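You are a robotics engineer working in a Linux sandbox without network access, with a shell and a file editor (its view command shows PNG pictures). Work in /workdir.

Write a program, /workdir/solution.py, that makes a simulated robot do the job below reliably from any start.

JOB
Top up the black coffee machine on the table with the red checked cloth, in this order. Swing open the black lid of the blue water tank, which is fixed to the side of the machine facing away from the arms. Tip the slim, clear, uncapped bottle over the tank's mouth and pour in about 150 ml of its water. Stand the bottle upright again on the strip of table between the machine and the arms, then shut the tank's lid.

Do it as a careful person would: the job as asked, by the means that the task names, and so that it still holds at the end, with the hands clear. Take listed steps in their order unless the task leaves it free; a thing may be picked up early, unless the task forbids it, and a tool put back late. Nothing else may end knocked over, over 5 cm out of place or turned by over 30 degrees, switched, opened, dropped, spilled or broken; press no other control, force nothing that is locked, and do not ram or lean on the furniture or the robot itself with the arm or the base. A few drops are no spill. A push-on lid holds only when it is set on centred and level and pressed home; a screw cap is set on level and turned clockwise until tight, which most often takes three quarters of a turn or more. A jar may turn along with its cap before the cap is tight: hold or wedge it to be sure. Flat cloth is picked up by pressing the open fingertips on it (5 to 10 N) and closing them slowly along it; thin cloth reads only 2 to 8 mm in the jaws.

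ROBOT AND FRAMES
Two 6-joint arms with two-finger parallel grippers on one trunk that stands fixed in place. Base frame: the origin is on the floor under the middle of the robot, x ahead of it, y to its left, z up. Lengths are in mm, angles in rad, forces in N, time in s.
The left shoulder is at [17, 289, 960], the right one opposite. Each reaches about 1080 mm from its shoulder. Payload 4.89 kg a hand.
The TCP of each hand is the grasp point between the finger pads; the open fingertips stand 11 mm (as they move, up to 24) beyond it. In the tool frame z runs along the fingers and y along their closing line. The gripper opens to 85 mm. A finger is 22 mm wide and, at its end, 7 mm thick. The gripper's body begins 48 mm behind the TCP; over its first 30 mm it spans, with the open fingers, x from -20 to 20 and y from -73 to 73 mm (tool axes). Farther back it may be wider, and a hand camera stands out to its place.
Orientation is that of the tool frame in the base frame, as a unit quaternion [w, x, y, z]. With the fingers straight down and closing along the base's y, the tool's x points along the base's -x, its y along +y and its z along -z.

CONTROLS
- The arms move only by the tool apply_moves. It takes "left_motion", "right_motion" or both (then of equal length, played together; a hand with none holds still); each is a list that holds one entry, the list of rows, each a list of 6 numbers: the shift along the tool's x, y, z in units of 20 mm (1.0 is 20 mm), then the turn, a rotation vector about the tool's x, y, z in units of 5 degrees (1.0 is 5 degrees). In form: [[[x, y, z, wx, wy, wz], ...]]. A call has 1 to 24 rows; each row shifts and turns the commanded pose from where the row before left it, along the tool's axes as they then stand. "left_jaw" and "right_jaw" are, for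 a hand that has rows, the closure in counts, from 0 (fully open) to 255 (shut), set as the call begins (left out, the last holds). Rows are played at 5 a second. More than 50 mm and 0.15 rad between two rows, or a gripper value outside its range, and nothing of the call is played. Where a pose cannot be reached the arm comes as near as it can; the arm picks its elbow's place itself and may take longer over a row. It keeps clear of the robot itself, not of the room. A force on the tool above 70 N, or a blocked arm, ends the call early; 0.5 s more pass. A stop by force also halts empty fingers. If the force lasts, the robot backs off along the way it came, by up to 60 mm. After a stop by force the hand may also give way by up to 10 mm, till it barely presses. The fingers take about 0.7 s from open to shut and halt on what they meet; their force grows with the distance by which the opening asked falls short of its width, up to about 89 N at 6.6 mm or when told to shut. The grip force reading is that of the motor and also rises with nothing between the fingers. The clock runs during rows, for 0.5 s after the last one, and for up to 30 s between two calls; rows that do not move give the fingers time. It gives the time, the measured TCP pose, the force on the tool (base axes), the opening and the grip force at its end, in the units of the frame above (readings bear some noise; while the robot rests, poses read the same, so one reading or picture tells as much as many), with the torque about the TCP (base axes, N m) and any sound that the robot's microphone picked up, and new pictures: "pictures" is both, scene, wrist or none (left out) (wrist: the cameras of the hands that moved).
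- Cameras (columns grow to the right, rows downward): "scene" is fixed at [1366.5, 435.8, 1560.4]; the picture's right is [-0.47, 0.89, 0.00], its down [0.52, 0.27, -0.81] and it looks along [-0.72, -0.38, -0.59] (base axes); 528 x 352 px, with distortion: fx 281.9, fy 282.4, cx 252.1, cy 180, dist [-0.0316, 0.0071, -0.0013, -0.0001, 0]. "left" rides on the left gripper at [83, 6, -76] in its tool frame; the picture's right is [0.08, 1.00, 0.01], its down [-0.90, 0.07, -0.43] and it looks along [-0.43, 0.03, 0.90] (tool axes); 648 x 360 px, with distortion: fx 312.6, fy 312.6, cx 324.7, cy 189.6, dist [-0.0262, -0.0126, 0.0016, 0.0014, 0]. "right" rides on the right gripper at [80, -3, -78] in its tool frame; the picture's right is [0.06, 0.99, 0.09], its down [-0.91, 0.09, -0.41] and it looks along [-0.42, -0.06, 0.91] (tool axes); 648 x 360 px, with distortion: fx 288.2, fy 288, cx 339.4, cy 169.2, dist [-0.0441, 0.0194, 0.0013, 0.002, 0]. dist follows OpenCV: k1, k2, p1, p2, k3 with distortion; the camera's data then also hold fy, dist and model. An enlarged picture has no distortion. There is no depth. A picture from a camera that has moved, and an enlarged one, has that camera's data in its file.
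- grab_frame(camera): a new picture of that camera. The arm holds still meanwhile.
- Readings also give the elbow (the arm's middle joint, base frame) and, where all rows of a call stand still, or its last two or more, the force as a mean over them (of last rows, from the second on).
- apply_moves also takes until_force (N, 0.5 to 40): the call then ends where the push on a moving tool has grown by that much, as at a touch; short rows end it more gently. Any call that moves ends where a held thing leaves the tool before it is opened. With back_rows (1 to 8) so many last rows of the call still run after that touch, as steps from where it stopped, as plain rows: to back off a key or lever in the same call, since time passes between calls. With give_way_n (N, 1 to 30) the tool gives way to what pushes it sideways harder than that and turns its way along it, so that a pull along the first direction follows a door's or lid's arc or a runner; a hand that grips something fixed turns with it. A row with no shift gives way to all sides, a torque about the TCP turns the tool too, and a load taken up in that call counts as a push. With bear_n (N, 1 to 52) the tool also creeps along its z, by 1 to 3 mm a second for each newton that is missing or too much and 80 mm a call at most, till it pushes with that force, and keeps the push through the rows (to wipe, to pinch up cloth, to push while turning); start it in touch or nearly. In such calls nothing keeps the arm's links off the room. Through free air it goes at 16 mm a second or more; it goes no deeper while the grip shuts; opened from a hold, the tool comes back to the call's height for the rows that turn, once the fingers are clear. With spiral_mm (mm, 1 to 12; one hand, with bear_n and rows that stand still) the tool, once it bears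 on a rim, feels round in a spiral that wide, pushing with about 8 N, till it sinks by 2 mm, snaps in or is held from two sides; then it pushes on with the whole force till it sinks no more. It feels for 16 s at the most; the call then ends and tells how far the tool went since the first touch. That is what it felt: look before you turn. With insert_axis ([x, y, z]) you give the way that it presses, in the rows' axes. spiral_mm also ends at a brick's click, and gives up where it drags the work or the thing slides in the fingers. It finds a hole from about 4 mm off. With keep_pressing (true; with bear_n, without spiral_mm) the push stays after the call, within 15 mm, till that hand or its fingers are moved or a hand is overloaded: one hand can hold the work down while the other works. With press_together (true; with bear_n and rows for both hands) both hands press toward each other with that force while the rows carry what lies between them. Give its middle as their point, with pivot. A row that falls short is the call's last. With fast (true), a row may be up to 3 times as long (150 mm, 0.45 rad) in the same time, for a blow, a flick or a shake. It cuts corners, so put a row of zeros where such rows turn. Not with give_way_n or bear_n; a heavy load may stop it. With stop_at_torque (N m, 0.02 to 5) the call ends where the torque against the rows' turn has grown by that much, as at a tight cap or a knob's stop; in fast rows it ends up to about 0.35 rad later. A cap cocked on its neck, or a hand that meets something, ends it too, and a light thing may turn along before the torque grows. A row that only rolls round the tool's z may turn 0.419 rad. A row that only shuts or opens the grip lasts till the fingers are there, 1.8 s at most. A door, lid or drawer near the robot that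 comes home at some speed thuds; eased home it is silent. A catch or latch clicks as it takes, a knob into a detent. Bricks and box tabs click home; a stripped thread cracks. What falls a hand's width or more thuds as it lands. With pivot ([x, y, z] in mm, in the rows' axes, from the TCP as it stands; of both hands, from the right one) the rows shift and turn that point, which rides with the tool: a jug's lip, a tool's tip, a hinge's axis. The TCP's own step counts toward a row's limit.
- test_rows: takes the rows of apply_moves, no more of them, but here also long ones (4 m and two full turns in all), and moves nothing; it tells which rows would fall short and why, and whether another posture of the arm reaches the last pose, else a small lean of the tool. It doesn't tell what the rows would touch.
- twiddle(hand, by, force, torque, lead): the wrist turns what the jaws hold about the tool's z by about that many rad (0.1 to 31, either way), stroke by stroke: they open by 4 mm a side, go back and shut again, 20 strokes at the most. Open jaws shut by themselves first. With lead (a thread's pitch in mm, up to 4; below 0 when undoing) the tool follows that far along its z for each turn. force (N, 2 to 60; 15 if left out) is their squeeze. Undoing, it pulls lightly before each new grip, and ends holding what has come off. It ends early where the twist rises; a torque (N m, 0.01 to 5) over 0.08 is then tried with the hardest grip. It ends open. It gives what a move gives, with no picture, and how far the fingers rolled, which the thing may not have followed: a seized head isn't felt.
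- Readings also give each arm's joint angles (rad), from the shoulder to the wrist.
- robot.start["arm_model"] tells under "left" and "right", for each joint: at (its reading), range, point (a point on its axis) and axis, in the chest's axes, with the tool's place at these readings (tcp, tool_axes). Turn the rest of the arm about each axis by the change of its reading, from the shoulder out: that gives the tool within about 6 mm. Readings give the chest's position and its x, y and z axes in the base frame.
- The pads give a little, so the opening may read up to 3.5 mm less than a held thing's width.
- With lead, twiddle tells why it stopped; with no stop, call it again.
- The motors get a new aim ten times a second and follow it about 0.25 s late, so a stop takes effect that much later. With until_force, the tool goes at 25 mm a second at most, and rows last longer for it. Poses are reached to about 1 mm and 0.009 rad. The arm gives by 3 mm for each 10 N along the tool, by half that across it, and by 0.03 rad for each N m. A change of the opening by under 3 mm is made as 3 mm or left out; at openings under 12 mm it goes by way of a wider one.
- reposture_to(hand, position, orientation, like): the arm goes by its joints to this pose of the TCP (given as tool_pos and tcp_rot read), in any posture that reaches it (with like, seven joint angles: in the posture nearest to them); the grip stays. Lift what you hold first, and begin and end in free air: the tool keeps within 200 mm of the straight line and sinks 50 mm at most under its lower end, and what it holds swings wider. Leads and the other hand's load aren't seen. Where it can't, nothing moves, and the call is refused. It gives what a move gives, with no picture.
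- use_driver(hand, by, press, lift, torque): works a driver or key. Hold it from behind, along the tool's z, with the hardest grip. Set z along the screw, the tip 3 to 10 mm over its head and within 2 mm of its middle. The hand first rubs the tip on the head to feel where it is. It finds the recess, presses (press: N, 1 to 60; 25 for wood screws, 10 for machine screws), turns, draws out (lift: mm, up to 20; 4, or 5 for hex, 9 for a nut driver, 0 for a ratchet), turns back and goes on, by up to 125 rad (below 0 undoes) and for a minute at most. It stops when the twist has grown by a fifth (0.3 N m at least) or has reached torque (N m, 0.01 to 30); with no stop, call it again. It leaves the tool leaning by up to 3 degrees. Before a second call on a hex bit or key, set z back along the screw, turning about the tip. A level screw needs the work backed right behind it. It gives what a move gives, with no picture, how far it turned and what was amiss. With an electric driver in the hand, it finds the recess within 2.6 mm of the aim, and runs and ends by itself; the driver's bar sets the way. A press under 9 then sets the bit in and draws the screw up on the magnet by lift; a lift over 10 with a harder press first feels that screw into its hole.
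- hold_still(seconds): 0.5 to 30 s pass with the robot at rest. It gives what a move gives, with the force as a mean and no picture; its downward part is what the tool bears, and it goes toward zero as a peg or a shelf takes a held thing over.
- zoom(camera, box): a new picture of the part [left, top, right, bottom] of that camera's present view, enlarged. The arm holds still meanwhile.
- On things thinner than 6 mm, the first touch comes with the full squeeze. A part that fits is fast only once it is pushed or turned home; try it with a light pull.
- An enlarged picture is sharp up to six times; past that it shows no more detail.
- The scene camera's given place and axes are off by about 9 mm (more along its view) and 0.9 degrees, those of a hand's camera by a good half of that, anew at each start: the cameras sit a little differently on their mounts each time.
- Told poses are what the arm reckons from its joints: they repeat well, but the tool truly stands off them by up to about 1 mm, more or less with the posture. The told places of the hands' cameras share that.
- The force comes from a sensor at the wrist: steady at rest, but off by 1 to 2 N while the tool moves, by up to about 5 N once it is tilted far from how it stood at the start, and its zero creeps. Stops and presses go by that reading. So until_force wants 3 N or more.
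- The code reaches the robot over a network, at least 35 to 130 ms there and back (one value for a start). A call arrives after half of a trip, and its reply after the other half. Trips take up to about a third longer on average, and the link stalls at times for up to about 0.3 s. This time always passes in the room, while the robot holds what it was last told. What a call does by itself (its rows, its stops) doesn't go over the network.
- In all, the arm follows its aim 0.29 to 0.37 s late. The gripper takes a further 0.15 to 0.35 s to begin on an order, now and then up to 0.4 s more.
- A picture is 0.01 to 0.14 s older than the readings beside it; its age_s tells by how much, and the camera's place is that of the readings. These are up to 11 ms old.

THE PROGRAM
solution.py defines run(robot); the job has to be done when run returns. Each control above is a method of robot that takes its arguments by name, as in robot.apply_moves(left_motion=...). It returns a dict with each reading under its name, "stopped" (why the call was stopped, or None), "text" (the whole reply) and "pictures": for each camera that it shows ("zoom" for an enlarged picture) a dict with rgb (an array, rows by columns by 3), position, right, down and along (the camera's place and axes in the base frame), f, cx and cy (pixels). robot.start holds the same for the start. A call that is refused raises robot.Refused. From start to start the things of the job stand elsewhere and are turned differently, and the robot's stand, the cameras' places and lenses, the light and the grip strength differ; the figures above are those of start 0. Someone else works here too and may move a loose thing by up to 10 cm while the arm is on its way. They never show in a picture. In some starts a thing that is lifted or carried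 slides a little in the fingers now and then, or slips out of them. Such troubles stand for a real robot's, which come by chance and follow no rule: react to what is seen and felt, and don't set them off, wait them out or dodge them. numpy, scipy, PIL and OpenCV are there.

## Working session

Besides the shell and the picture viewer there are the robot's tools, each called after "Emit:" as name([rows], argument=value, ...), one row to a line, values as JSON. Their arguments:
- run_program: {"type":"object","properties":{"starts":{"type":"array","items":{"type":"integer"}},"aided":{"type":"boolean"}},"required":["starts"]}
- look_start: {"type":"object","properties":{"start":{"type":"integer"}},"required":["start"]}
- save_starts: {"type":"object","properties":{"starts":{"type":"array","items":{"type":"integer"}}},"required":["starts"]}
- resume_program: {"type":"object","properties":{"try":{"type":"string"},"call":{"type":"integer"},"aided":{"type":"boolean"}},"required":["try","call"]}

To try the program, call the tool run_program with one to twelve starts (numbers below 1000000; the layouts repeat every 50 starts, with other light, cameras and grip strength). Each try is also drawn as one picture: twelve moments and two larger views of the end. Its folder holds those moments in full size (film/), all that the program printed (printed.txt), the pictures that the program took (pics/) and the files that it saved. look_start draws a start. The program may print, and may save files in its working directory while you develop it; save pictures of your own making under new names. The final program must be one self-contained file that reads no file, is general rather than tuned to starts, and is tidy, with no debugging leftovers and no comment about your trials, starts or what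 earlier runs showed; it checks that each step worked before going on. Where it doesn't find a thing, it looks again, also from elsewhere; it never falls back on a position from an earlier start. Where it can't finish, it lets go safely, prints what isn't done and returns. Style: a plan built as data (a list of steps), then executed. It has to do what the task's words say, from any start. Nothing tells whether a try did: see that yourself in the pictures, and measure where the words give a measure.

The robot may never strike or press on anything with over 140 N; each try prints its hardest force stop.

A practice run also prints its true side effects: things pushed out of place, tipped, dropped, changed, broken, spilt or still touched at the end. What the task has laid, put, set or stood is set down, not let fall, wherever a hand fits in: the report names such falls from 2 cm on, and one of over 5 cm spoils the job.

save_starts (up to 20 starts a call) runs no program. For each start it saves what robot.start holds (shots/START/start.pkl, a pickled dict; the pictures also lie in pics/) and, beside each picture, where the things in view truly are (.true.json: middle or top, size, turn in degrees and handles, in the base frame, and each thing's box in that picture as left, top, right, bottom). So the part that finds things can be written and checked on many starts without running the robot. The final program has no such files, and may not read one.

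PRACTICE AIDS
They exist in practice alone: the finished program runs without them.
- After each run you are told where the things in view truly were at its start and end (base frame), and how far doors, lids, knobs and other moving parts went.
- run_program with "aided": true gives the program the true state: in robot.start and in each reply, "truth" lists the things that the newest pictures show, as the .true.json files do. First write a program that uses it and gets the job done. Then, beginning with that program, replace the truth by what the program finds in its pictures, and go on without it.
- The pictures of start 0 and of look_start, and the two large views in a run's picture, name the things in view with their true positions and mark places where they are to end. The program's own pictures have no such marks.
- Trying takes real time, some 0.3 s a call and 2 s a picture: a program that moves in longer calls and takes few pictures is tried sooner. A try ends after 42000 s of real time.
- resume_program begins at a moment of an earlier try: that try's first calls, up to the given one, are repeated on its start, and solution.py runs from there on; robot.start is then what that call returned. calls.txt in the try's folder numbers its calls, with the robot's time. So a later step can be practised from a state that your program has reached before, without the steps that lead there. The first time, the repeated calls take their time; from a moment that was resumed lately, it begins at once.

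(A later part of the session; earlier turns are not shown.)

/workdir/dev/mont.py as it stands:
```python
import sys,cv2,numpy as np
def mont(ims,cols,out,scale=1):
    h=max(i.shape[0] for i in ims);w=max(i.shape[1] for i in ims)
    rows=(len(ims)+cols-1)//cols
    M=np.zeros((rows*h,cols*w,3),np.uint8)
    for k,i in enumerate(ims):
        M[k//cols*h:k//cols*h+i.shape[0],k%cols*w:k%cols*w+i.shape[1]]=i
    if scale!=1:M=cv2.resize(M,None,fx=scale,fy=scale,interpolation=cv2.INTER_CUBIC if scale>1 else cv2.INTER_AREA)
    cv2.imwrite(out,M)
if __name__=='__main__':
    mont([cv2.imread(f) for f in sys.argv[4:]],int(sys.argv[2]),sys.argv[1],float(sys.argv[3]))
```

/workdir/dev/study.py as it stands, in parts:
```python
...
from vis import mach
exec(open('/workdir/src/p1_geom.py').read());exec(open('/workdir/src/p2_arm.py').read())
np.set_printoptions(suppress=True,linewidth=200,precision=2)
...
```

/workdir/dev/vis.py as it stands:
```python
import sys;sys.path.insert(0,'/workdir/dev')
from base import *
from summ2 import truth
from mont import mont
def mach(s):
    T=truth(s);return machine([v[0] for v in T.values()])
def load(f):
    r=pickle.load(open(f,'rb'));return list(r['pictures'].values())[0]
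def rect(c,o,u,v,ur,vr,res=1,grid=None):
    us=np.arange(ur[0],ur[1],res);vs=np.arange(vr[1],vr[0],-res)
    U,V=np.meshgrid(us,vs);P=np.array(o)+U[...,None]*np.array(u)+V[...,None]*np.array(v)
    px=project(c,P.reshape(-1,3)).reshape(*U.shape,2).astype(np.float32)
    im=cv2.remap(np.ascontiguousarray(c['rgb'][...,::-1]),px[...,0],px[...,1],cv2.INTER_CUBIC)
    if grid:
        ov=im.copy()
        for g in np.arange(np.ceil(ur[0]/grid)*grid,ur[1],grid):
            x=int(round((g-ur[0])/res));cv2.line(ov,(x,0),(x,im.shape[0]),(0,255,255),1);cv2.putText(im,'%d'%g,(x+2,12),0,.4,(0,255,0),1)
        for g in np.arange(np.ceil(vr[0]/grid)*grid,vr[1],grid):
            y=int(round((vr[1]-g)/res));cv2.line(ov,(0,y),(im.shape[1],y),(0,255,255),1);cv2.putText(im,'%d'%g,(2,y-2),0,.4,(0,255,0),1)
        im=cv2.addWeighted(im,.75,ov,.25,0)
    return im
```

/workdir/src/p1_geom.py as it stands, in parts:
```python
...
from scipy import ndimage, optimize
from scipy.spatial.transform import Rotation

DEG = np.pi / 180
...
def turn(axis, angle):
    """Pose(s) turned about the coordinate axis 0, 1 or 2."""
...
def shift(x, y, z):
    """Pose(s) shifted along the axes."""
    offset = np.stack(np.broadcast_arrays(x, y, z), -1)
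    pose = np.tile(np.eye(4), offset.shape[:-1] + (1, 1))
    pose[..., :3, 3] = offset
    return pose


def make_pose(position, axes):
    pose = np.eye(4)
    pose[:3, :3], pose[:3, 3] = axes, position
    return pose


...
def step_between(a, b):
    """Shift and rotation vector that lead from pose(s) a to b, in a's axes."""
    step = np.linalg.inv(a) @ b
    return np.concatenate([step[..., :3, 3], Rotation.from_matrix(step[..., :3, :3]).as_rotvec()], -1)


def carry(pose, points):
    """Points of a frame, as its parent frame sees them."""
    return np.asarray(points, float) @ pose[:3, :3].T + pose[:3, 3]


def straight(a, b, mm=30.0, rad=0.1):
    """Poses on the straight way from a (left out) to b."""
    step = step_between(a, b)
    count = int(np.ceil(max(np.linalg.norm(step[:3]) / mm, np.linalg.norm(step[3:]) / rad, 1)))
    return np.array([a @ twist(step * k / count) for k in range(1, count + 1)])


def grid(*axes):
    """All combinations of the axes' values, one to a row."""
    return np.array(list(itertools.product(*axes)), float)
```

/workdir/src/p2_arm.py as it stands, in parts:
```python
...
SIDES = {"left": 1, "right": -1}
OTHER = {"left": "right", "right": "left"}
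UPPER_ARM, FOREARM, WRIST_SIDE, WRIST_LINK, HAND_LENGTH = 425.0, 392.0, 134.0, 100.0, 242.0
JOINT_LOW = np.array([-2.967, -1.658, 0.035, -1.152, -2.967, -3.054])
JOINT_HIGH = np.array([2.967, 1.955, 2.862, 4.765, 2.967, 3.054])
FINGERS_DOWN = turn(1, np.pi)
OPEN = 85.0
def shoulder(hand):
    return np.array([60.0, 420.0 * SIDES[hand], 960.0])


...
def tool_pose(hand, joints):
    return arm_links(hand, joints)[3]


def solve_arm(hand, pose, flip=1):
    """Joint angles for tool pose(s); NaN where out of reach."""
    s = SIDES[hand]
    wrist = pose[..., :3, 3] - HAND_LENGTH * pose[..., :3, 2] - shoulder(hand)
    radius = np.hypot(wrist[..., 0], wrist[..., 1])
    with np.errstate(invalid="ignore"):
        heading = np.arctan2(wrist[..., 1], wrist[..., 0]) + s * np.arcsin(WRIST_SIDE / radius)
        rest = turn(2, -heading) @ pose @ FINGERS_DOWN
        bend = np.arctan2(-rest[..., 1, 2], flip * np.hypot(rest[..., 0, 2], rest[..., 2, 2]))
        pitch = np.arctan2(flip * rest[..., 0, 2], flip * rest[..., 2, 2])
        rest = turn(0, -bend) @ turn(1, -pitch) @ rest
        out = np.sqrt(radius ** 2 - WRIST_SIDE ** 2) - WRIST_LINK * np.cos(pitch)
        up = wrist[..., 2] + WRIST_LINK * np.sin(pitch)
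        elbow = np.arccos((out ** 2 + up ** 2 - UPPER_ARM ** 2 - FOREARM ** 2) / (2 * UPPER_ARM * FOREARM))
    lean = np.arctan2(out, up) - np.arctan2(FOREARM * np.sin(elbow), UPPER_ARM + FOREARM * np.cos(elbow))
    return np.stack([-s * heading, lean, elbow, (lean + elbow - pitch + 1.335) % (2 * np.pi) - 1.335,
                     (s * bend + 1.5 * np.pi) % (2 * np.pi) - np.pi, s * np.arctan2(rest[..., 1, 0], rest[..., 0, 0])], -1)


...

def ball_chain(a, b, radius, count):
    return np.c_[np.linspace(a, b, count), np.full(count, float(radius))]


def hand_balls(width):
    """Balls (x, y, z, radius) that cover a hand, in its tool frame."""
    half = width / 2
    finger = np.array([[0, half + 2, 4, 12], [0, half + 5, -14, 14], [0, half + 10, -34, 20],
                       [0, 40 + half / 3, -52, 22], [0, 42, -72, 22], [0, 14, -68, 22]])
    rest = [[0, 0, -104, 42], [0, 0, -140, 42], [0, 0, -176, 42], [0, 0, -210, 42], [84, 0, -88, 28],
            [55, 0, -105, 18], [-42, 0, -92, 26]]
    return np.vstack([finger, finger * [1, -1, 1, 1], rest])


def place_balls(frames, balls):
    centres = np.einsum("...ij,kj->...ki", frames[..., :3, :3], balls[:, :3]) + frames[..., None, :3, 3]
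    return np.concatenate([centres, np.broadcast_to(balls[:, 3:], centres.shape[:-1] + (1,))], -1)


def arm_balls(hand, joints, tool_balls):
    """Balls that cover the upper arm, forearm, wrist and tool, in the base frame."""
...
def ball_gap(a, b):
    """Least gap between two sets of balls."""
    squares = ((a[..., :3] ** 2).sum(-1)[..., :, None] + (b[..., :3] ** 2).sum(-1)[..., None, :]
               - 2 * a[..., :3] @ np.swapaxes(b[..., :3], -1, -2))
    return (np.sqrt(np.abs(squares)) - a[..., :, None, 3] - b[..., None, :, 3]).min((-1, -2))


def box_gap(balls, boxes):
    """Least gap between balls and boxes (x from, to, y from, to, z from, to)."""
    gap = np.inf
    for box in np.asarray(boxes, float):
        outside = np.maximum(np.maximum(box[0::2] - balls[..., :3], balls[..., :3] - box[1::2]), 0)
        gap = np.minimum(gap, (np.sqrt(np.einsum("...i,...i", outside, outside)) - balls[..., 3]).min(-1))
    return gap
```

View /workdir/pics/a6.png

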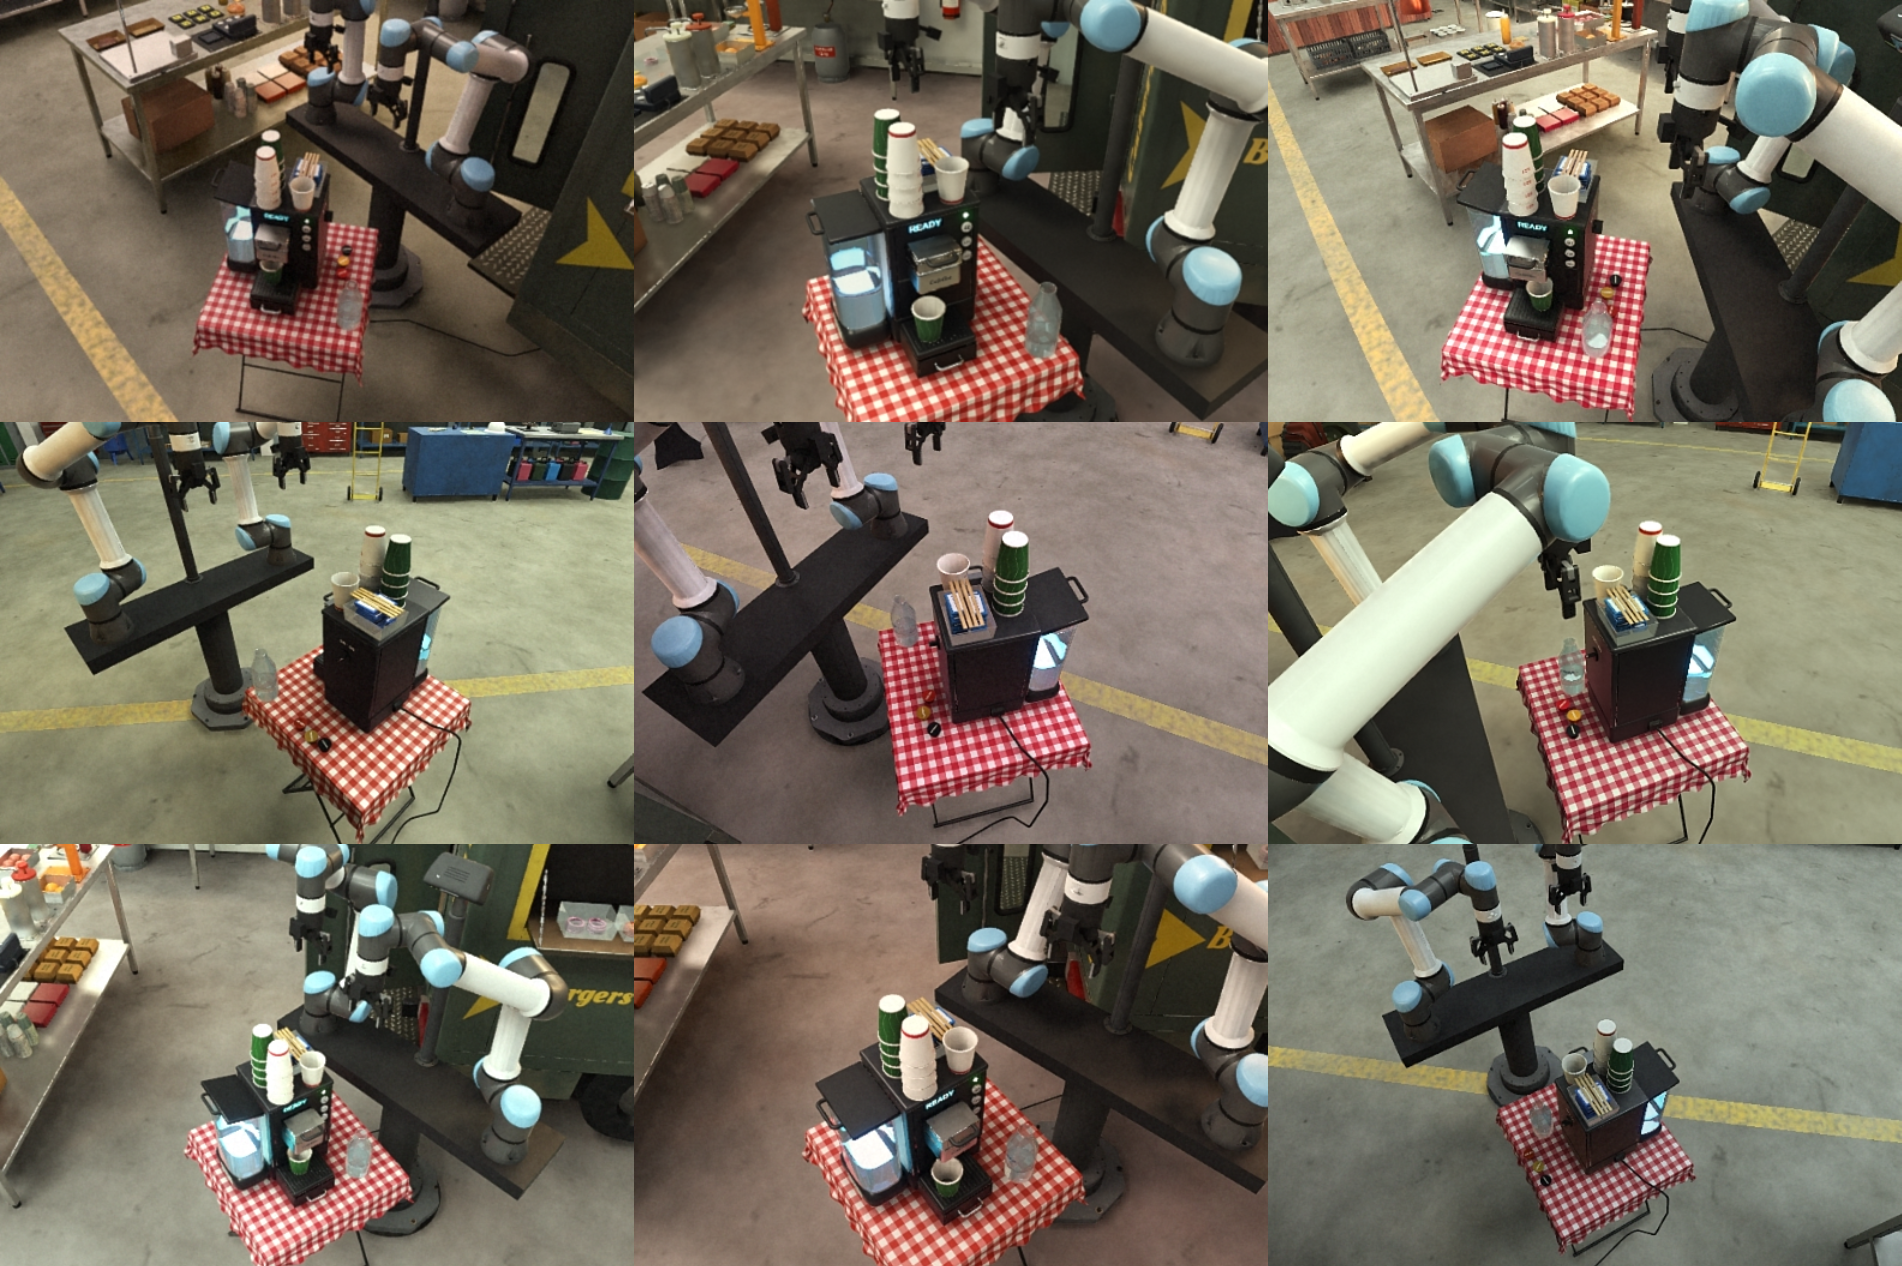

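View /workdir/pics/a7.png

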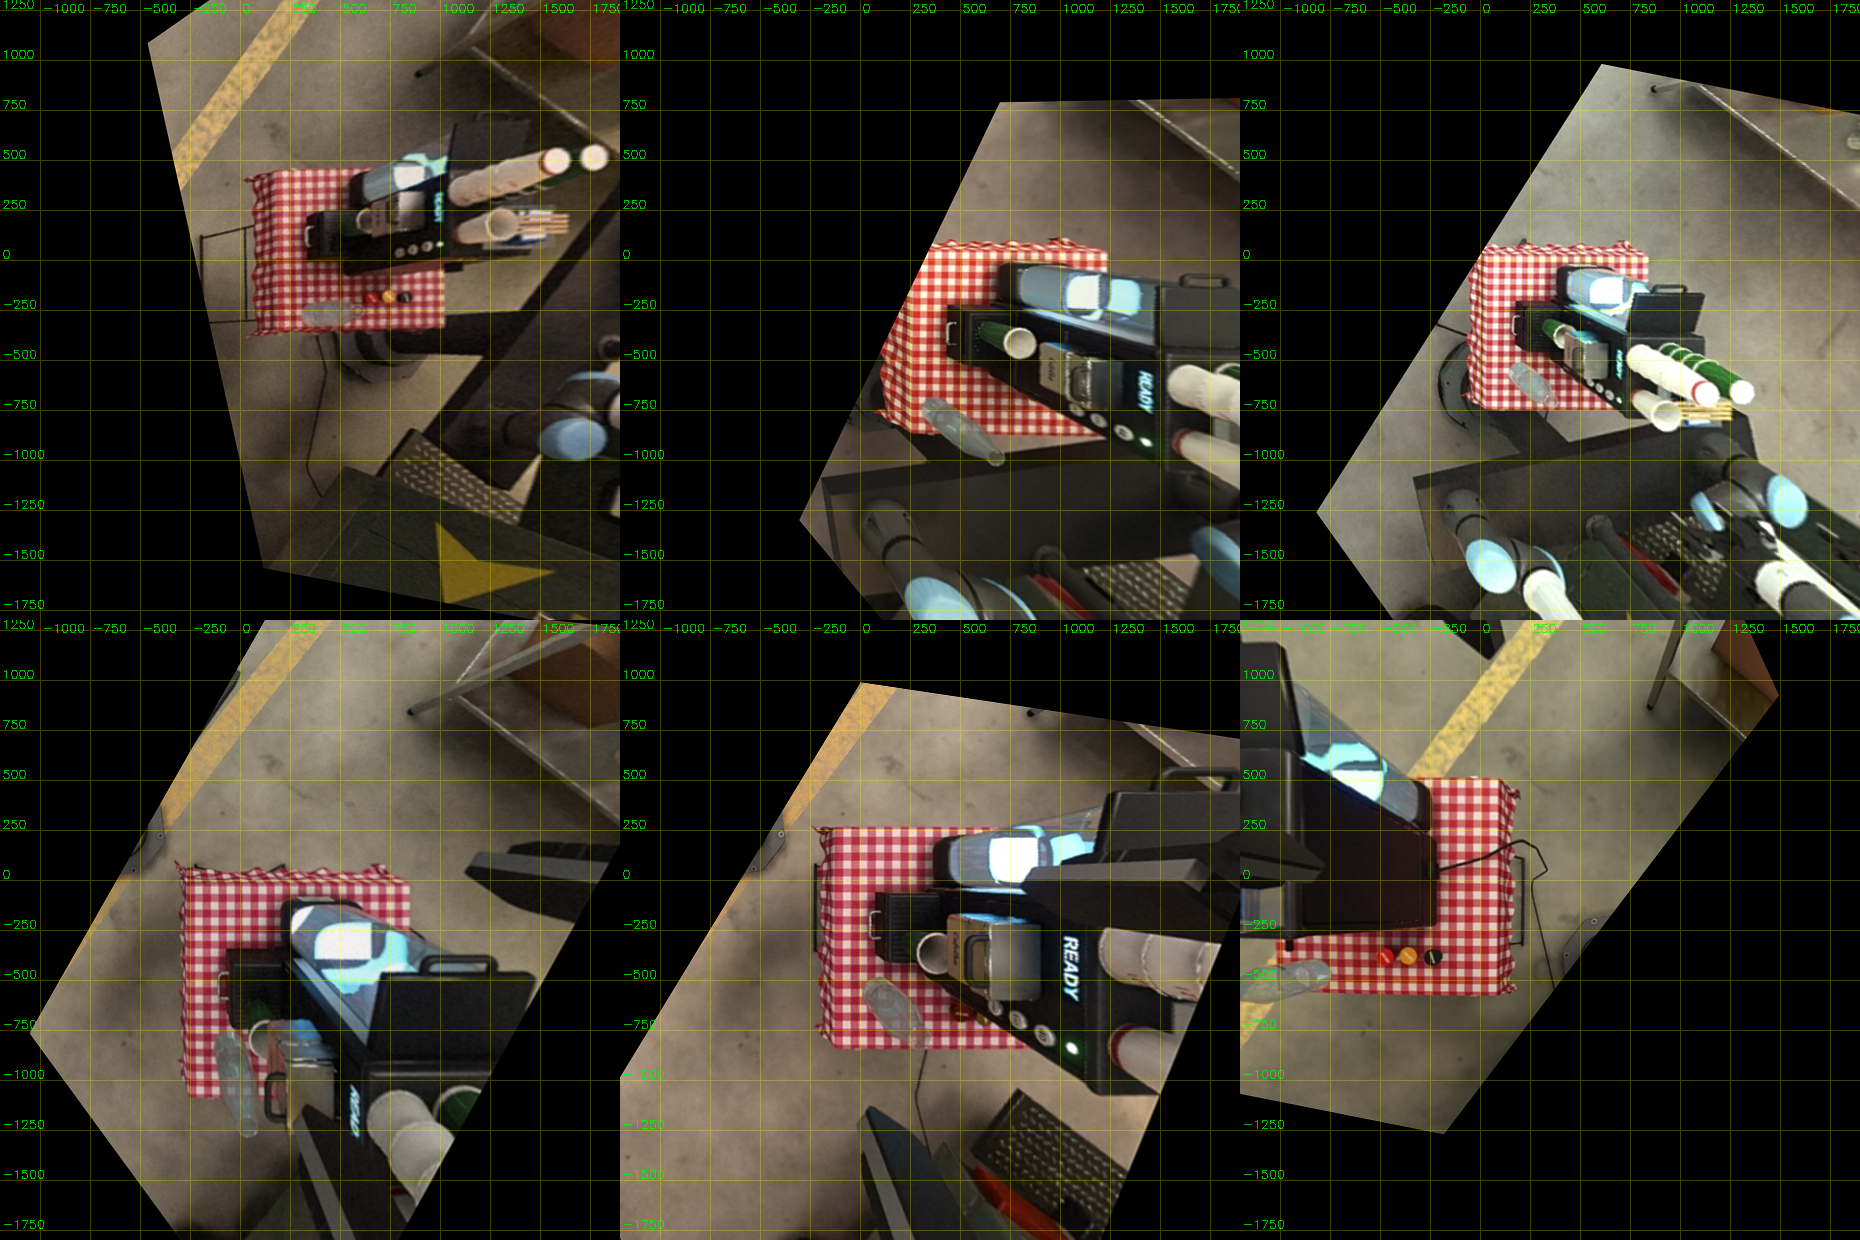

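```bash
cd /workdir && python3 - <<'E'
s=open('src/p2_arm.py').read()
a=s.index('def solve_arm');b=s.index('def ball_chain')
s=s[:a]+'''def solve_arm(hand, pose):
    """Joint angles for tool pose(s), with the elbow up and the wrist unflipped; NaN out of reach."""
    s = SIDES[hand]
    wrist = pose[..., :3, 3] - HAND_LENGTH * pose[..., :3, 2] - shoulder(hand)
    radius = np.hypot(wrist[..., 0], wrist[..., 1])
    with np.errstate(invalid="ignore"):
        heading = np.arctan2(wrist[..., 1], wrist[..., 0]) + s * np.arcsin(WRIST_SIDE / radius)
        rest = turn(2, -heading) @ pose @ FINGERS_DOWN
        bend = np.arcsin(np.clip(-rest[..., 1, 2], -1, 1))
        pitch = np.arctan2(rest[..., 0, 2], rest[..., 2, 2])
        rest = turn(0, -bend) @ turn(1, -pitch) @ rest
        out = np.sqrt(radius ** 2 - WRIST_SIDE ** 2) - WRIST_LINK * np.cos(pitch)
        up = wrist[..., 2] + WRIST_LINK * np.sin(pitch)
        elbow = np.arccos((out ** 2 + up ** 2 - UPPER_ARM ** 2 - FOREARM ** 2) / (2 * UPPER_ARM * FOREARM))
    lean = np.arctan2(out, up) - np.arctan2(FOREARM * np.sin(elbow), UPPER_ARM + FOREARM * np.cos(elbow))
    nod = (lean + elbow - pitch + 1.335) % (2 * np.pi) - 1.335
    roll = s * np.arctan2(rest[..., 1, 0], rest[..., 0, 0])
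    return np.stack([-s * heading, lean, elbow, nod, s * bend + np.pi / 2, roll], -1)


def joint_room(joints):
    """How far the joints stay from their limits and from the arm's singular postures."""
    _, lean, elbow, nod, bend, _ = np.moveaxis(joints, -1, 0)
    out = UPPER_ARM * np.sin(lean) + FOREARM * np.sin(lean + elbow) + WRIST_LINK * np.cos(lean + elbow - nod)
    room = np.minimum(joints - JOINT_LOW, JOINT_HIGH - joints).min(-1) - 0.03
    return np.nan_to_num(np.minimum.reduce([room, elbow - 0.2, bend - 0.17, (out - 120) / 400]), nan=-1.0)


'''+s[b:]
a=s.index('def hand_balls');b=s.index('def place_balls')
s=s[:a]+'''def hand_balls(width, pads=True):
    """Balls (x, y, z, radius) that cover a hand at this opening, in its tool frame."""
    y = width / 2 + 8
    swing = np.arcsin((y - 13) / 57)
    z = 57 * np.cos(swing) - 77.5
    knuckle = np.array([31 + 32 * np.cos(0.6 - swing), 32 * np.sin(0.6 - swing) - 83.5])
    quarter = [[12, y, z - 1, 9], [5, y + 16, z - 5, 11], [12, y / 2 + 6, z / 2 - 39, 11]]
    if pads:
        quarter += [[6, y - 4, z + 40, 6.5], [6, y - 4, z + 22, 7]]
    half = np.vstack([quarter, np.multiply(quarter, [-1, 1, 1, 1]),
                      [[0, *knuckle, 15], [0, *(knuckle + [y + 16, z - 5]) / 2, 15], [0, 20, -86, 26]]])
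    middle = [[0, 0, -112, 42], [0, 0, -145, 42], [0, 0, -178, 42], [0, 0, -210, 42],
              [84, 0, -88, 25], [55, 0, -105, 16], [-42, 0, -82, 21], [-42, 0, -104, 21]]
    return np.vstack([half, half * [1, -1, 1, 1], middle])


'''+s[b:]
s=s.replace('''np.einsum("...ij,kj->...ki", frames[..., :3, :3], balls[:, :3])''','''balls[:, :3] @ np.swapaxes(frames[..., :3, :3], -1, -2)''')
open('src/p2_arm.py','w').write(s)
s=open('src/p1_geom.py').read()
s=s.replace('from scipy.spatial.transform','from scipy.sparse.csgraph import dijkstra\nfrom scipy.spatial.transform')
open('src/p1_geom.py','w').write(s)
E
cat > src/p3_room.py <<'E'


# ---------------------------------------------------------------- the things and the free space

TABLE_Z = -347.5
TABLE_TOP = (-277.0, 273.0, -393.0, 143.0)
STRIP = (-245.0, 235.0, -377.0, -257.0)
TABLE_BOX = [-300, 296, -415, 165, -1100, TABLE_Z]
MACHINE_BOXES = [
    [-82, 138, -222, 0, TABLE_Z, 22],        # housing
    [-212, -70, -168, -18, TABLE_Z, -285],   # drip tray
    [-160, -80, -132, -52, TABLE_Z, -195],   # cup on the tray
    [-185, -70, -142, -42, -160, -28],       # brewing head
    [-10, 60, -240, -200, -170, -100],       # power knob
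    [-80, 76, -100, -18, 0, 212],            # stacked cups
    [-80, 140, -212, -118, 0, 108],          # cup, sugar and stirrers
]
CAPSULE_BOX = [-60, 190, -345, -222, TABLE_Z, TABLE_Z + 32]
TANK_BOX = [-56, 120, -5, 112, TABLE_Z, -17]
STAND_BOXES = [[-110, 170, -550, 550, 735, 800], [-80, 25, -40, 40, 0, 1500], [-130, 60, -110, 110, 1450, 1800],
               [-15, 135, 345, 495, 790, 960], [-15, 135, -495, -345, 790, 960], [-900, -230, -2e3, 2e3, 0, 3e3]]
MOUTH = np.array([32.0, 53.0, -17.0])
MOUTH_RADII = np.array([84.0, 55.0])
LID_OPEN = 80 * DEG
LID_BOXES = [[-59, 123, 0, 116, -14, 0], [-14, 76, 116, 139, -13, -1]]
HANDLE_MIDDLE, HANDLE_HALF, HANDLE_RADIUS = np.array([31.0, 133.0, -7.0]), 39.5, 5.5
BOTTLE_HEIGHT, BOTTLE_RADIUS, NECK_RADIUS = 195.0, 39.0, 19.0
BOTTLE_BALLS = np.vstack([ball_chain([0, 0, 42], [0, 0, 122], 42, 4), [[0, 0, 158, 29], [0, 0, 182, 23]],
                          [[27 * np.cos(a), 27 * np.sin(a), 13, 14] for a in np.arange(8) * np.pi / 4]])
CLEARANCE = 30.0
JOINT_WEIGHTS = np.array([1.6, 1.6, 1.2, 0.7, 0.7, 0.4])


@dataclass
class Room:
    """What the arms have to keep clear of."""
    machine: np.ndarray
    lid_angles: tuple = (0.0, 20 * DEG, 40 * DEG)
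    bottle: np.ndarray = None
    arms: dict = field(default_factory=dict)

    def standing(self, spot):
        """The pose of a bottle that stands on the table at this spot of the machine frame."""
        return self.machine @ shift(spot[0], spot[1], TABLE_Z)

    def gap(self, hand, joints, tool_balls):
        """Least distance from the arm to anything else, for each set of joint angles."""
        upper, fore, wrist, tool = arm_balls(hand, joints, tool_balls)
        balls = np.concatenate([upper[..., 5:, :], fore, wrist, tool], -2)
        gaps = [box_gap(balls, STAND_BOXES), ball_gap(np.concatenate([wrist, tool], -2), upper),
                ball_gap(tool, fore) + 10]
        if OTHER[hand] in self.arms:
            gaps.append(ball_gap(balls, np.vstack(arm_balls(OTHER[hand], self.arms[OTHER[hand]], hand_balls(OPEN)))))
        if self.bottle is not None:
            gaps.append(ball_gap(balls, place_balls(self.standing(self.bottle), BOTTLE_BALLS[:6])))
        solids = [(self.machine, MACHINE_BOXES + [TABLE_BOX, TANK_BOX, CAPSULE_BOX])]
        solids += [(self.machine @ turn(0, angle), LID_BOXES) for angle in self.lid_angles]
        for frame, boxes in solids:
            inside = np.concatenate([carry(np.linalg.inv(frame), balls[..., :3]), balls[..., 3:]], -1)
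            gaps.append(box_gap(inside, boxes))
        return np.minimum.reduce(gaps)

    def rate(self, hand, paths, tool_balls):
        """Joint angles along paths of tool poses, with each path's least joint room and least gap."""
        joints = solve_arm(hand, paths)
        room = joint_room(joints).min(-1)
        if paths.shape[1] > 1:
            room[np.abs(np.diff(joints, axis=1)).max((1, 2)) > 0.7] = -1
        gap = np.full(len(paths), -np.inf)
        reached = np.flatnonzero(room > 0)
        for part in np.array_split(reached, len(reached) // 100 + 1):
            if len(part):
                gap[part] = self.gap(hand, joints[part], tool_balls).min(-1)
        return joints, room, gap

    def route(self, hand, start, goal, tool_balls, held=None, most_tilt=np.pi):
        """Joint waypoints from start to goal through free space; a held bottle keeps within most_tilt."""
        def slack(joints):
            gap = np.where(joint_room(joints) > least_room, self.gap(hand, joints, tool_balls), -np.inf)
            if held is not None:
                gap[(tool_pose(hand, joints) @ held)[:, 2, 2] < np.cos(most_tilt)] = -np.inf
            return gap

        def free(a, b, clearance):
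            joints = np.linspace(a, b, int(np.abs((b - a) * JOINT_WEIGHTS).sum() / 0.06) + 2)
            away = np.linalg.norm((joints[:, None] - ends) * JOINT_WEIGHTS, axis=-1)
            return np.all(slack(joints) >= np.minimum(clearance, (end_gaps - 2 + 50 * away ** 2).min(-1)))

        ends = np.array([start, goal])
        least_room = min(0.0, joint_room(ends).min() - 0.005)
        end_gaps = self.gap(hand, ends, tool_balls)
        if free(start, goal, CLEARANCE):
            return [start, goal]
        rng = np.random.default_rng(0)
        for clearance, count in ((CLEARANCE, 150), (0.7 * CLEARANCE, 400), (0.4 * CLEARANCE, 800)):
            nodes = self.waypoints(hand, ends, held, 8 * count, rng)
            nodes = np.vstack([ends, nodes[slack(nodes) > clearance][:count]])
            way = search_roadmap(nodes, lambda a, b: free(a, b, clearance))
            if way is not None:
                return way
        return None

    def waypoints(self, hand, ends, held, count, rng):
        """Random postures around and between two end postures."""
        if held is None:
            share = np.clip(rng.uniform(-0.3, 1.3, (count, 1)), 0, 1)
            spread = rng.uniform(0.05, 0.6, (count, 1)) * rng.normal(size=(count, 6)) / JOINT_WEIGHTS
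            joints = ends[0] + share * (ends[1] - ends[0]) + spread
        else:
            count *= 3
            share = np.clip(rng.uniform(-0.3, 1.3, (count, 1)), 0, 1)
            bottles = tool_pose(hand, ends[0] + share * (ends[1] - ends[0])) @ held
            spread = rng.uniform(0.1, 1.0, (count, 1))
            axis = bottles[:, :3, 2]
            upright = np.cross(axis, Z) / np.sinc(np.arccos(np.clip(axis[:, 2:], -0.999, 1)) / np.pi)
            change = (Rotation.from_rotvec(spread * rng.normal(size=(count, 3)) * [0.2, 0.2, 0.9])
                      * Rotation.from_rotvec(upright * np.minimum(rng.uniform(0, 1.5, (count, 1)), 1)))
            bottles[:, :3, :3] = change.as_matrix() @ bottles[:, :3, :3]
            bottles[:, :3, 3] += spread * rng.normal([0, 0, 80], 200, (count, 3))
            joints = solve_arm(hand, bottles @ np.linalg.inv(held))
        return joints[joint_room(joints) > 0.05]


def search_roadmap(nodes, free):
    """A way from the first node to the second over free edges, which are tested only when needed."""
    length = np.linalg.norm((nodes[:, None] - nodes) * JOINT_WEIGHTS, axis=-1)
    near = length <= np.sort(length, 1)[:, min(25, len(nodes) - 1), None]
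    near[:2] = True
    cost = np.where(near | near.T, length ** 1.3, 0)
    tested = set()
    for _ in range(600):
        before = dijkstra(cost, indices=0, return_predecessors=True)[1]
        if before[1] < 0:
            return None
        way = [1]
        while way[0]:
            way.insert(0, before[way[0]])
        for i, j in zip(way, way[1:]):
            if (i, j) not in tested and not free(nodes[i], nodes[j]):
                cost[i, j] = cost[j, i] = 0
            tested.add((i, j))
        if all(cost[i, j] for i, j in zip(way, way[1:])):
            short = [0]
            while short[-1] < len(way) - 1:
                here = short[-1]
                short.append(next(k for k in range(len(way) - 1, here, -1)
                                  if k == here + 1 or free(nodes[way[here]], nodes[way[k]])))
            return [nodes[way[k]] for k in short]
    return None
E
cat > src/p4_hands.py <<'E'


# ---------------------------------------------------------------- driving the robot

ROW_UNITS = np.array([20.0] * 3 + [5 * DEG] * 3)
SHUT = 0.0


class Hands:
    """The robot's controls in terms of poses."""

    def __init__(self, robot):
        self.robot = robot
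        self.reading = robot.start
        self.rest = {hand: self.joints(hand) for hand in SIDES}

    def pose(self, hand):
        w, x, y, z = self.reading[hand + "_tcp_rot"]
        return make_pose(self.reading[hand + "_tool_pos"], Rotation.from_quat([x, y, z, w]).as_matrix())

    def joints(self, hand):
        return np.delete(np.array(self.reading[hand + "_joint angles"], float), 2)

    def width(self, hand):
        return self.reading[hand + "_width"]

    def force(self, hand, seconds=0.5):
        """The mean force on a hand at rest."""
        self.reading = self.robot.hold_still(seconds=seconds)
        return np.array(self.reading[hand + "_mean force"])

    def follow(self, hand, poses, **options):
        """Play one row for each pose; returns why the robot stopped early, or None."""
        for first in range(0, len(poses), 24):
            part = np.concatenate([[self.pose(hand)], poses[first:first + 24]])
            rows = step_between(part[:-1], part[1:]) / ROW_UNITS
            self.reading = self.robot.apply_moves(**{hand + "_motion": [rows.tolist()]}, **options)
            if self.reading["stopped"]:
                return self.reading["stopped"]
        return None

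    def glide(self, hand, goals, mm=25.0, rad=0.08, **options):
        """Go straight from goal to goal, by at most mm and rad a row."""
        corners = [self.pose(hand), *goals]
        poses = np.concatenate([straight(a, b, mm, rad) for a, b in zip(corners, corners[1:])])
        return self.follow(hand, poses, **options)

    def swing(self, hand, waypoints, pace=1.0):
        """Go from waypoint to waypoint by the joints, easing in and out."""
        poses = []
        for a, b in zip(waypoints, waypoints[1:]):
            fine = tool_pose(hand, np.linspace(a, b, 400))
            steps = step_between(fine[:-1], fine[1:])
            effort = np.maximum(np.linalg.norm(steps[:, :3], axis=1) / 38, np.linalg.norm(steps[:, 3:], axis=1) / 0.115)
            effort = np.r_[0, np.cumsum(np.maximum(effort, np.abs(b - a).max() / 399 / 0.13))] / pace
            count = int(effort[-1]) + 3
            speed = np.minimum(np.minimum(np.arange(count) + 1, count - np.arange(count)), 3)
            share = np.interp(np.cumsum(speed) / speed.sum() * effort[-1], effort, np.linspace(0, 1, 400))
            poses.extend(tool_pose(hand, a + share[:, None] * (b - a)))
        return self.follow(hand, np.array(poses))

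    def set_jaw(self, hand, width):
        counts = int(np.clip(round(255 * (1 - width / OPEN)), 0, 255))
        self.reading = self.robot.apply_moves(**{hand + "_motion": [[[0.0] * 6] * 3], hand + "_jaw": counts})
E
cat > src/p5_choose.py <<'E'


# ---------------------------------------------------------------- choosing how to do each step

FINGERTIPS = grid(np.linspace(-11, 11, 7), [-7.5, 0, 7.5], np.linspace(-12, 24, 13))
FINGERTIPS = FINGERTIPS[(np.abs(FINGERTIPS[:, 0]) > 10) | (FINGERTIPS[:, 1] != 0)]


def lid_half_thickness(points):
    """Half the thickness of the lid's plate or handle above points of the lid frame."""
    x, y = points[..., 0], points[..., 1]
    dx, dy = np.abs(x - HANDLE_MIDDLE[0]) - HANDLE_HALF + 8, y - HANDLE_MIDDLE[1] + 8
    off_bar = np.hypot(np.maximum(dx, 0), np.maximum(dy, 0)) + np.minimum(np.maximum(dx, dy), 0) - 8
    half = np.where((np.abs(off_bar) < HANDLE_RADIUS) & (y > 0),
                    np.sqrt(np.abs(HANDLE_RADIUS ** 2 - off_bar ** 2)), -np.inf)
    x0, x1, y0, y1, z0, z1 = LID_BOXES[0]
    return np.where((x > x0) & (x < x1) & (y > y0) & (y < y1), (z1 - z0) / 2, half)


def lid_touches(styles, side, angles):
    """Poses in the lid frame at which shut fingertips touch the lid from below (side -1) or above (1).

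    A style is: the touched place (x, y), the fingers' bearing in the lid's plane, their dip
    through that plane with the lid shut and with it open, and their roll.
    """
    x, y, bearing, dip_shut, dip_open, roll = styles.T[..., None]
    dip = dip_shut + (dip_open - dip_shut) * np.clip(angles / LID_OPEN, 0, 1)
    poses = (shift(x, y, HANDLE_MIDDLE[2]) @ turn(2, -bearing) @ turn(0, np.pi / 2 + dip) @ turn(2, roll)
             @ shift(0, 0, -8.0 if side < 0 else -24.0))
    points = FINGERTIPS @ np.swapaxes(poses[..., :3, :3], -1, -2) + poses[..., None, :3, 3]
    poses[..., 2, 3] += side * (lid_half_thickness(points) - side * (points[..., 2] - HANDLE_MIDDLE[2])).max(-1)
    return poses


@dataclass
class Stroke:
    """A way to push the lid along its arc."""
    hand: str
    side: int
    style: np.ndarray

    def poses(self, machine, angles):
        angles = np.atleast_1d(angles)
        return machine @ turn(0, angles) @ lid_touches(self.style[None], self.side, angles)[0]


LID_LEAD = 4 * DEG
BACK_OFF = shift(0, 0, -35.0)


def choose_strokes(room, side):
    """Ways to lift the lid by its handle (side -1) or to press it shut (side 1), the roomiest first."""
    rolls = np.arange(4) * np.pi / 2
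    if side < 0:
        styles = grid([0], [HANDLE_MIDDLE[1] + 1], np.arange(-105, 106, 15) * DEG,
                      np.array([0, 15, 30, 40]) * DEG, np.array([-40, -25, -10, 5, 20]) * DEG, rolls)
        styles[:, 0] = HANDLE_MIDDLE[0] + 36 * np.clip(styles[:, 2] / (60 * DEG), -1, 1)
    else:
        styles = grid([-38, 102], [98], np.arange(-150, 151, 15) * DEG,
                      np.array([20, 40, 60, 80]) * DEG, np.array([15, 30, 45]) * DEG, rolls)
    angles = np.linspace(0, LID_OPEN, 7)
    angles[0 if side < 0 else -1] += side * LID_LEAD
    touches = lid_touches(styles, side, angles)
    paths = room.machine @ turn(0, angles) @ touches
    paths = np.concatenate([paths[:, :1] @ BACK_OFF, paths, paths[:, -1:] @ BACK_OFF], 1)
    body = hand_balls(SHUT, pads=False)
    own_gap = box_gap(place_balls(touches, body), LID_BOXES).min(-1)
    tips = np.c_[FINGERTIPS[FINGERTIPS[:, 2] > 23], np.zeros((FINGERTIPS[:, 2] > 23).sum())]
    own_gap = np.minimum(own_gap, box_gap(place_balls(turn(0, angles) @ touches, tips), MACHINE_BOXES + [TANK_BOX]).min(-1) + 3)
    keep = own_gap > 2
    styles, paths, own_gap = styles[keep], paths[keep], own_gap[keep]
    found = []
    for hand in SIDES:
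        _, joint_slack, gap = replace(room, lid_angles=(), arms={}).rate(hand, paths, body)
        merit = blend([joint_slack / 0.25, gap / 18, own_gap / 7])
        if side < 0:
            merit -= 0.15 * np.abs(styles[:, 3:5]).mean(1)
        found += [(merit[k], Stroke(hand, side, styles[k]), joint_slack[k], gap[k], own_gap[k]) for k in np.flatnonzero(gap > 2)]
    return sorted(found, key=lambda item: -item[0])


def blend(shares):
    """One merit from several margins, each given as a share of what would be ample."""
    shares = np.clip(np.broadcast_arrays(*shares), -1, 1)
    return shares.min(0) + 0.3 * shares.mean(0)
E
cat > dev/lib.py <<'E'
import sys,glob;sys.path.insert(0,'/workdir/dev')
import pickle,time
from vis import mach,rect,mont,load
for f in sorted(glob.glob('/workdir/src/p*.py')): exec(compile(open(f).read(),f,'exec'))
np.set_printoptions(suppress=True,linewidth=200,precision=2)
def true_room(s):
    P,M,T=mach(s%50);m=make_pose(P,M)
    return Room(m,bottle=carry(np.linalg.inv(m),T['soda bottle']['centre'])[:2]),T
def start_of(s): return pickle.load(open(f'/workdir/shots/{s}/start.pkl','rb'))
E
cat > dev/t_lid.py <<'E'
from lib import *
for s in range(30):
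    room,T=true_room(s);o=[]
    for side in(-1,1):
        f=choose_strokes(room,side)
        if not f:o.append('NONE');continue
        m,k,a,b,c=f[0]
        o.append('%s %s m%.2f j%.2f g%2.0f o%2.0f n%3d'%(k.hand[0],np.r_[k.style[:1],k.style[2:]/DEG].round(),m,a,b,c,len(f)))
    print('%2d'%s,' | '.join(o))
E
cd dev; time python3 t_lid.py
```

```text
 0 l [ 31.   0.  30. -10. 180.] m1.02 j0.31 g18 o 6 n226 | NONE
 1 r [67. 60. 15.  5.  0.] m0.97 j0.20 g15 o 5 n 47 | r [102.  30.  40.  15.   0.] m1.30 j0.54 g20 o14 n164
 2 l [ 31.   0.  30. -10. 180.] m1.02 j0.28 g18 o 6 n173 | NONE
 3 l [ 31.   0.  30. -10. 180.] m1.02 j0.30 g18 o 6 n202 | NONE
 4 r [ 67.  60.  15.   5. 180.] m0.99 j0.36 g15 o 5 n 56 | r [102.  30.  60.  15.   0.] m1.30 j0.37 g20 o14 n124
 5 r [67. 60.  0.  5.  0.] m1.01 j0.35 g15 o 5 n 74 | r [102.  30.  60.  15.   0.] m1.30 j0.59 g20 o14 n135
 6 r [67. 75. 30. 20.  0.] m0.55 j0.25 g 8 o 3 n 12 | r [102.  45.  80.  15.   0.] m1.30 j0.25 g36 o15 n 92
 7 r [67. 75. 15. 20.  0.] m0.55 j0.19 g 8 o 4 n 12 | r [102.  75.  20.  30.   0.] m1.30 j0.29 g20 o17 n 56
 8 r [67. 60. 15.  5.  0.] m0.98 j0.23 g15 o 5 n 52 | r [102.  30.  80.  15.   0.] m1.30 j0.57 g20 o14 n123
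 9 l [ 31.   0.  30. -10. 180.] m1.02 j0.30 g18 o 6 n230 | NONE
10 l [ -5. -75.  15. -10. 180.] m0.56 j0.17 g 8 o 4 n 16 | r [102.  60.  40.  15.   0.] m1.30 j0.36 g37 o14 n124
11 r [67. 75. 15. 20.  0.] m0.55 j0.19 g 8 o 4 n 12 | r [102.  75.  20.  30.   0.] m1.30 j0.29 g20 o17 n 76
12 r [67. 75. 30. 20.  0.] m0.55 j0.25 g 8 o 3 n 14 | r [102.  75.  20.  30.   0.] m1.30 j0.29 g20 o17 n 72
13 r [67. 60. 30.  5.  0.] m0.89 j0.35 g15 o 5 n 53 | r [102.  30.  20.  15.   0.] m1.30 j0.28 g20 o14 n157
14 l [ -5. -60.   0. -10. 180.] m0.99 j0.53 g14 o 5 n 49 | NONE
15 r [67. 75. 15. 20.  0.] m0.55 j0.20 g 8 o 4 n 22 | r [102.  45.  80.  15.   0.] m1.30 j0.34 g36 o15 n 92
16 r [ 67.  75.  15. -10.   0.] m0.55 j0.15 g 8 o 4 n 14 | r [102.  60.  80.  15.   0.] m1.30 j0.36 g37 o14 n 76
17 r [ 67.  75.  15. -10. 180.] m0.55 j0.15 g 8 o 4 n 24 | r [102.  30.  80.  15.   0.] m1.30 j0.40 g20 o14 n 93
18 r [67. 75. 30. 20.  0.] m0.55 j0.26 g 8 o 3 n 22 | r [102.  45.  80.  15.   0.] m1.30 j0.32 g36 o15 n 92
19 l [ -5. -60.  30. -10. 180.] m0.87 j0.32 g14 o 5 n 14 | NONE
20 l [ -5. -60.   0. -10. 180.] m0.99 j0.57 g14 o 5 n 83 | NONE
21 r [ 67.  60.  40.   5. 180.] m0.66 j0.20 g13 o 4 n 38 | r [102.  30.  80.  15.   0.] m1.30 j0.31 g20 o14 n113
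22 r [67. 60.  0.  5.  0.] m1.01 j0.31 g15 o 5 n 62 | r [102.  30.  60.  15.   0.] m1.30 j0.42 g20 o14 n138
23 r [67. 60. 15.  5.  0.] m0.99 j0.31 g15 o 5 n 50 | r [102.  30.  80.  15.   0.] m1.30 j0.54 g20 o14 n138
24 l [ 31.   0.  30. -10. 180.] m1.02 j0.31 g18 o 6 n221 | NONE
25 r [ 40.  15.   0. -25.  90.] m0.94 j0.39 g35 o 5 n102 | r [102.  30.  20.  15.   0.] m1.30 j0.41 g20 o14 n153
26 r [67. 60. 15.  5.  0.] m0.99 j0.27 g15 o 5 n 44 | r [102.  30.  80.  15.   0.] m1.30 j0.43 g20 o14 n144
27 l [ 31.   0.  30. -10.   0.] m1.02 j0.30 g18 o 6 n216 | NONE
28 l [ -5. -60.   0. -10. 180.] m0.99 j0.55 g14 o 5 n 53 | NONE
29 r [67. 75. 30. 20.  0.] m0.55 j0.25 g 8 o 3 n 12 | r [102.  75.  20.  30.   0.] m1.30 j0.29 g20 o17 n 76
real	0m19.601s
user	0m17.897s
sys	0m1.848s
```

```bash
cd /workdir && python3 - <<'E'
s=open('src/p5_choose.py').read()
a=s.index("    rolls = np.arange(4)");b=s.index("    angles = np.linspace(0, LID_OPEN, 7)")
s=s[:a]+'''    rolls, bearings, dips_open = np.arange(4) * np.pi / 2, np.arange(-100, 101, 10) * DEG, np.arange(-40, 36, 15) * DEG
    styles = grid([0], [HANDLE_MIDDLE[1] + 1], bearings, np.array([0, 15, 30, 40]) * DEG, dips_open, rolls)
    styles[:, 0] = HANDLE_MIDDLE[0] + 36 * np.clip(styles[:, 2] / (60 * DEG), -1, 1)
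    if side > 0:
        styles = np.vstack([styles, grid([-45, 109], [102], bearings, np.array([20, 40, 60, 80]) * DEG, dips_open[2:], rolls)])
'''+s[b:]
s=s.replace("@ shift(0, 0, -8.0 if side < 0 else -24.0))","@ shift(0, 0, -8.0))")
s=s.replace('''        if side < 0:
            merit -= 0.15 * np.abs(styles[:, 3:5]).mean(1)
''','''        merit -= 0.15 * np.abs(styles[:, 3:5]).mean(1) * (styles[:, 1] > LID_BOXES[0][3])
''')
open('src/p5_choose.py','w').write(s)
E
cd dev; time python3 t_lid.py
```

```text
 0 l [ 31.   0.  30. -10. 180.] m1.02 j0.31 g18 o 6 n315 | l [ 31.   0.  30. -25.  90.] m1.20 j0.38 g18 o 7 n122
 1 r [67. 60. 15.  5.  0.] m0.97 j0.20 g15 o 5 n 72 | r [109.  40.  40.  20.   0.] m1.30 j0.53 g31 o 9 n458
 2 l [ 31.   0.  30. -10. 180.] m1.02 j0.28 g18 o 6 n259 | l [ 67.  60.   0. -25. 180.] m1.27 j0.29 g20 o 8 n130
 3 l [ 31.   0.  30. -10. 180.] m1.02 j0.30 g18 o 6 n281 | l [ 67.  60.   0. -25. 180.] m1.27 j0.39 g20 o 8 n138
 4 r [ 67.  60.  15.   5. 180.] m0.99 j0.36 g15 o 5 n 70 | r [109.  40.  40.  20.   0.] m1.30 j0.25 g31 o 9 n364
 5 r [67. 60.  0.  5.  0.] m1.01 j0.35 g15 o 5 n123 | r [109.  40.  20.  20.   0.] m1.30 j0.30 g20 o 9 n381
 6 r [ 67.  70.  15.   5. 180.] m0.78 j0.19 g10 o 7 n 18 | r [109.  50.  80.  20.   0.] m1.30 j0.30 g30 o 9 n231
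 7 r [67. 70. 40.  5.  0.] m0.34 j0.07 g10 o 3 n 12 | r [109.  70.  20.  20.   0.] m1.30 j0.26 g21 o11 n175
 8 r [67. 60. 15.  5.  0.] m0.98 j0.23 g15 o 5 n 60 | r [109.  40.  60.  20.   0.] m1.30 j0.33 g31 o 9 n339
 9 l [ 31.   0.  30. -10. 180.] m1.02 j0.30 g18 o 6 n317 | l [ 31.   0.  30. -25.  90.] m1.20 j0.37 g18 o 7 n110
10 r [ 67.  70.  15.   5. 180.] m0.77 j0.16 g10 o 7 n 30 | r [109.  50.  80.  20.   0.] m1.30 j0.26 g30 o 9 n263
11 r [67. 70. 30.  5.  0.] m0.71 j0.15 g10 o 5 n 12 | r [109.  70.  20.  20.   0.] m1.30 j0.26 g21 o11 n197
12 NONE | r [109.  70.  40.  20.   0.] m1.30 j0.26 g33 o11 n155
13 r [67. 60. 30.  5.  0.] m0.89 j0.35 g15 o 5 n 83 | r [109.  40.  40.  20.   0.] m1.30 j0.53 g31 o 9 n444
14 l [ -5. -60.   0. -10. 180.] m0.99 j0.53 g14 o 5 n 82 | l [ -5. -60.   0. -40. 180.] m0.69 j0.45 g14 o 4 n  8
15 r [67. 70. 15.  5.  0.] m0.78 j0.19 g10 o 7 n 26 | r [109.  40.  80.  20.   0.] m1.30 j0.30 g30 o 9 n258
16 r [67. 70. 30.  5.  0.] m0.62 j0.12 g10 o 5 n 14 | r [109.  50.  80.  20.   0.] m1.30 j0.27 g30 o 9 n200
17 r [ 67.  70.  15. -10.   0.] m0.79 j0.23 g10 o 7 n 28 | r [109.  40.  80.  20.   0.] m1.30 j0.46 g30 o 9 n241
18 r [67. 70. 15.  5.  0.] m0.78 j0.19 g10 o 7 n 18 | r [109.  40.  80.  20.   0.] m1.30 j0.28 g30 o 9 n240
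19 l [ -5. -60.  30. -10. 180.] m0.87 j0.32 g14 o 5 n 28 | l [ -5. -60.  40. -40. 180.] m0.31 j0.06 g14 o 4 n  2
20 l [ -5. -60.   0. -10. 180.] m0.99 j0.57 g14 o 5 n122 | l [ -5. -60.   0. -40. 180.] m0.69 j0.60 g14 o 4 n 21
21 r [67. 70. 15.  5.  0.] m0.78 j0.19 g10 o 7 n 46 | r [109.  40.  80.  20.   0.] m1.30 j0.39 g30 o 9 n265
22 r [67. 60.  0.  5.  0.] m1.01 j0.31 g15 o 5 n 92 | r [109.  40.  40.  20.   0.] m1.30 j0.33 g31 o 9 n371
23 r [67. 60. 15.  5.  0.] m0.99 j0.31 g15 o 5 n 60 | r [109.  40.  60.  20.   0.] m1.30 j0.36 g31 o 9 n353
24 l [ 31.   0.  30. -10. 180.] m1.02 j0.31 g18 o 6 n315 | l [ 31.   0.  30. -25.  90.] m1.20 j0.38 g18 o 7 n117
25 r [ 43.  20.   0. -25.  90.] m0.91 j0.40 g32 o 5 n152 | r [109.  40.  20.  20.   0.] m1.30 j0.29 g20 o 9 n471
26 r [67. 60. 15.  5.  0.] m0.99 j0.27 g15 o 5 n 60 | r [109.  40.  80.  20.   0.] m1.30 j0.50 g30 o 9 n332
27 l [ 31.   0.  30. -10.   0.] m1.02 j0.30 g18 o 6 n323 | l [ 31.   0.  30. -25.  90.] m1.20 j0.39 g18 o 7 n122
28 l [ -5. -60.   0. -10. 180.] m0.99 j0.55 g14 o 5 n 86 | l [ -5. -60.   0. -40. 180.] m0.69 j0.47 g14 o 4 n 14
29 r [67. 70. 30.  5.  0.] m0.60 j0.12 g10 o 5 n 12 | r [109.  70.  20.  20.   0.] m1.30 j0.26 g21 o11 n197
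real	0m38.114s
user	0m33.083s
sys	0m5.181s
```

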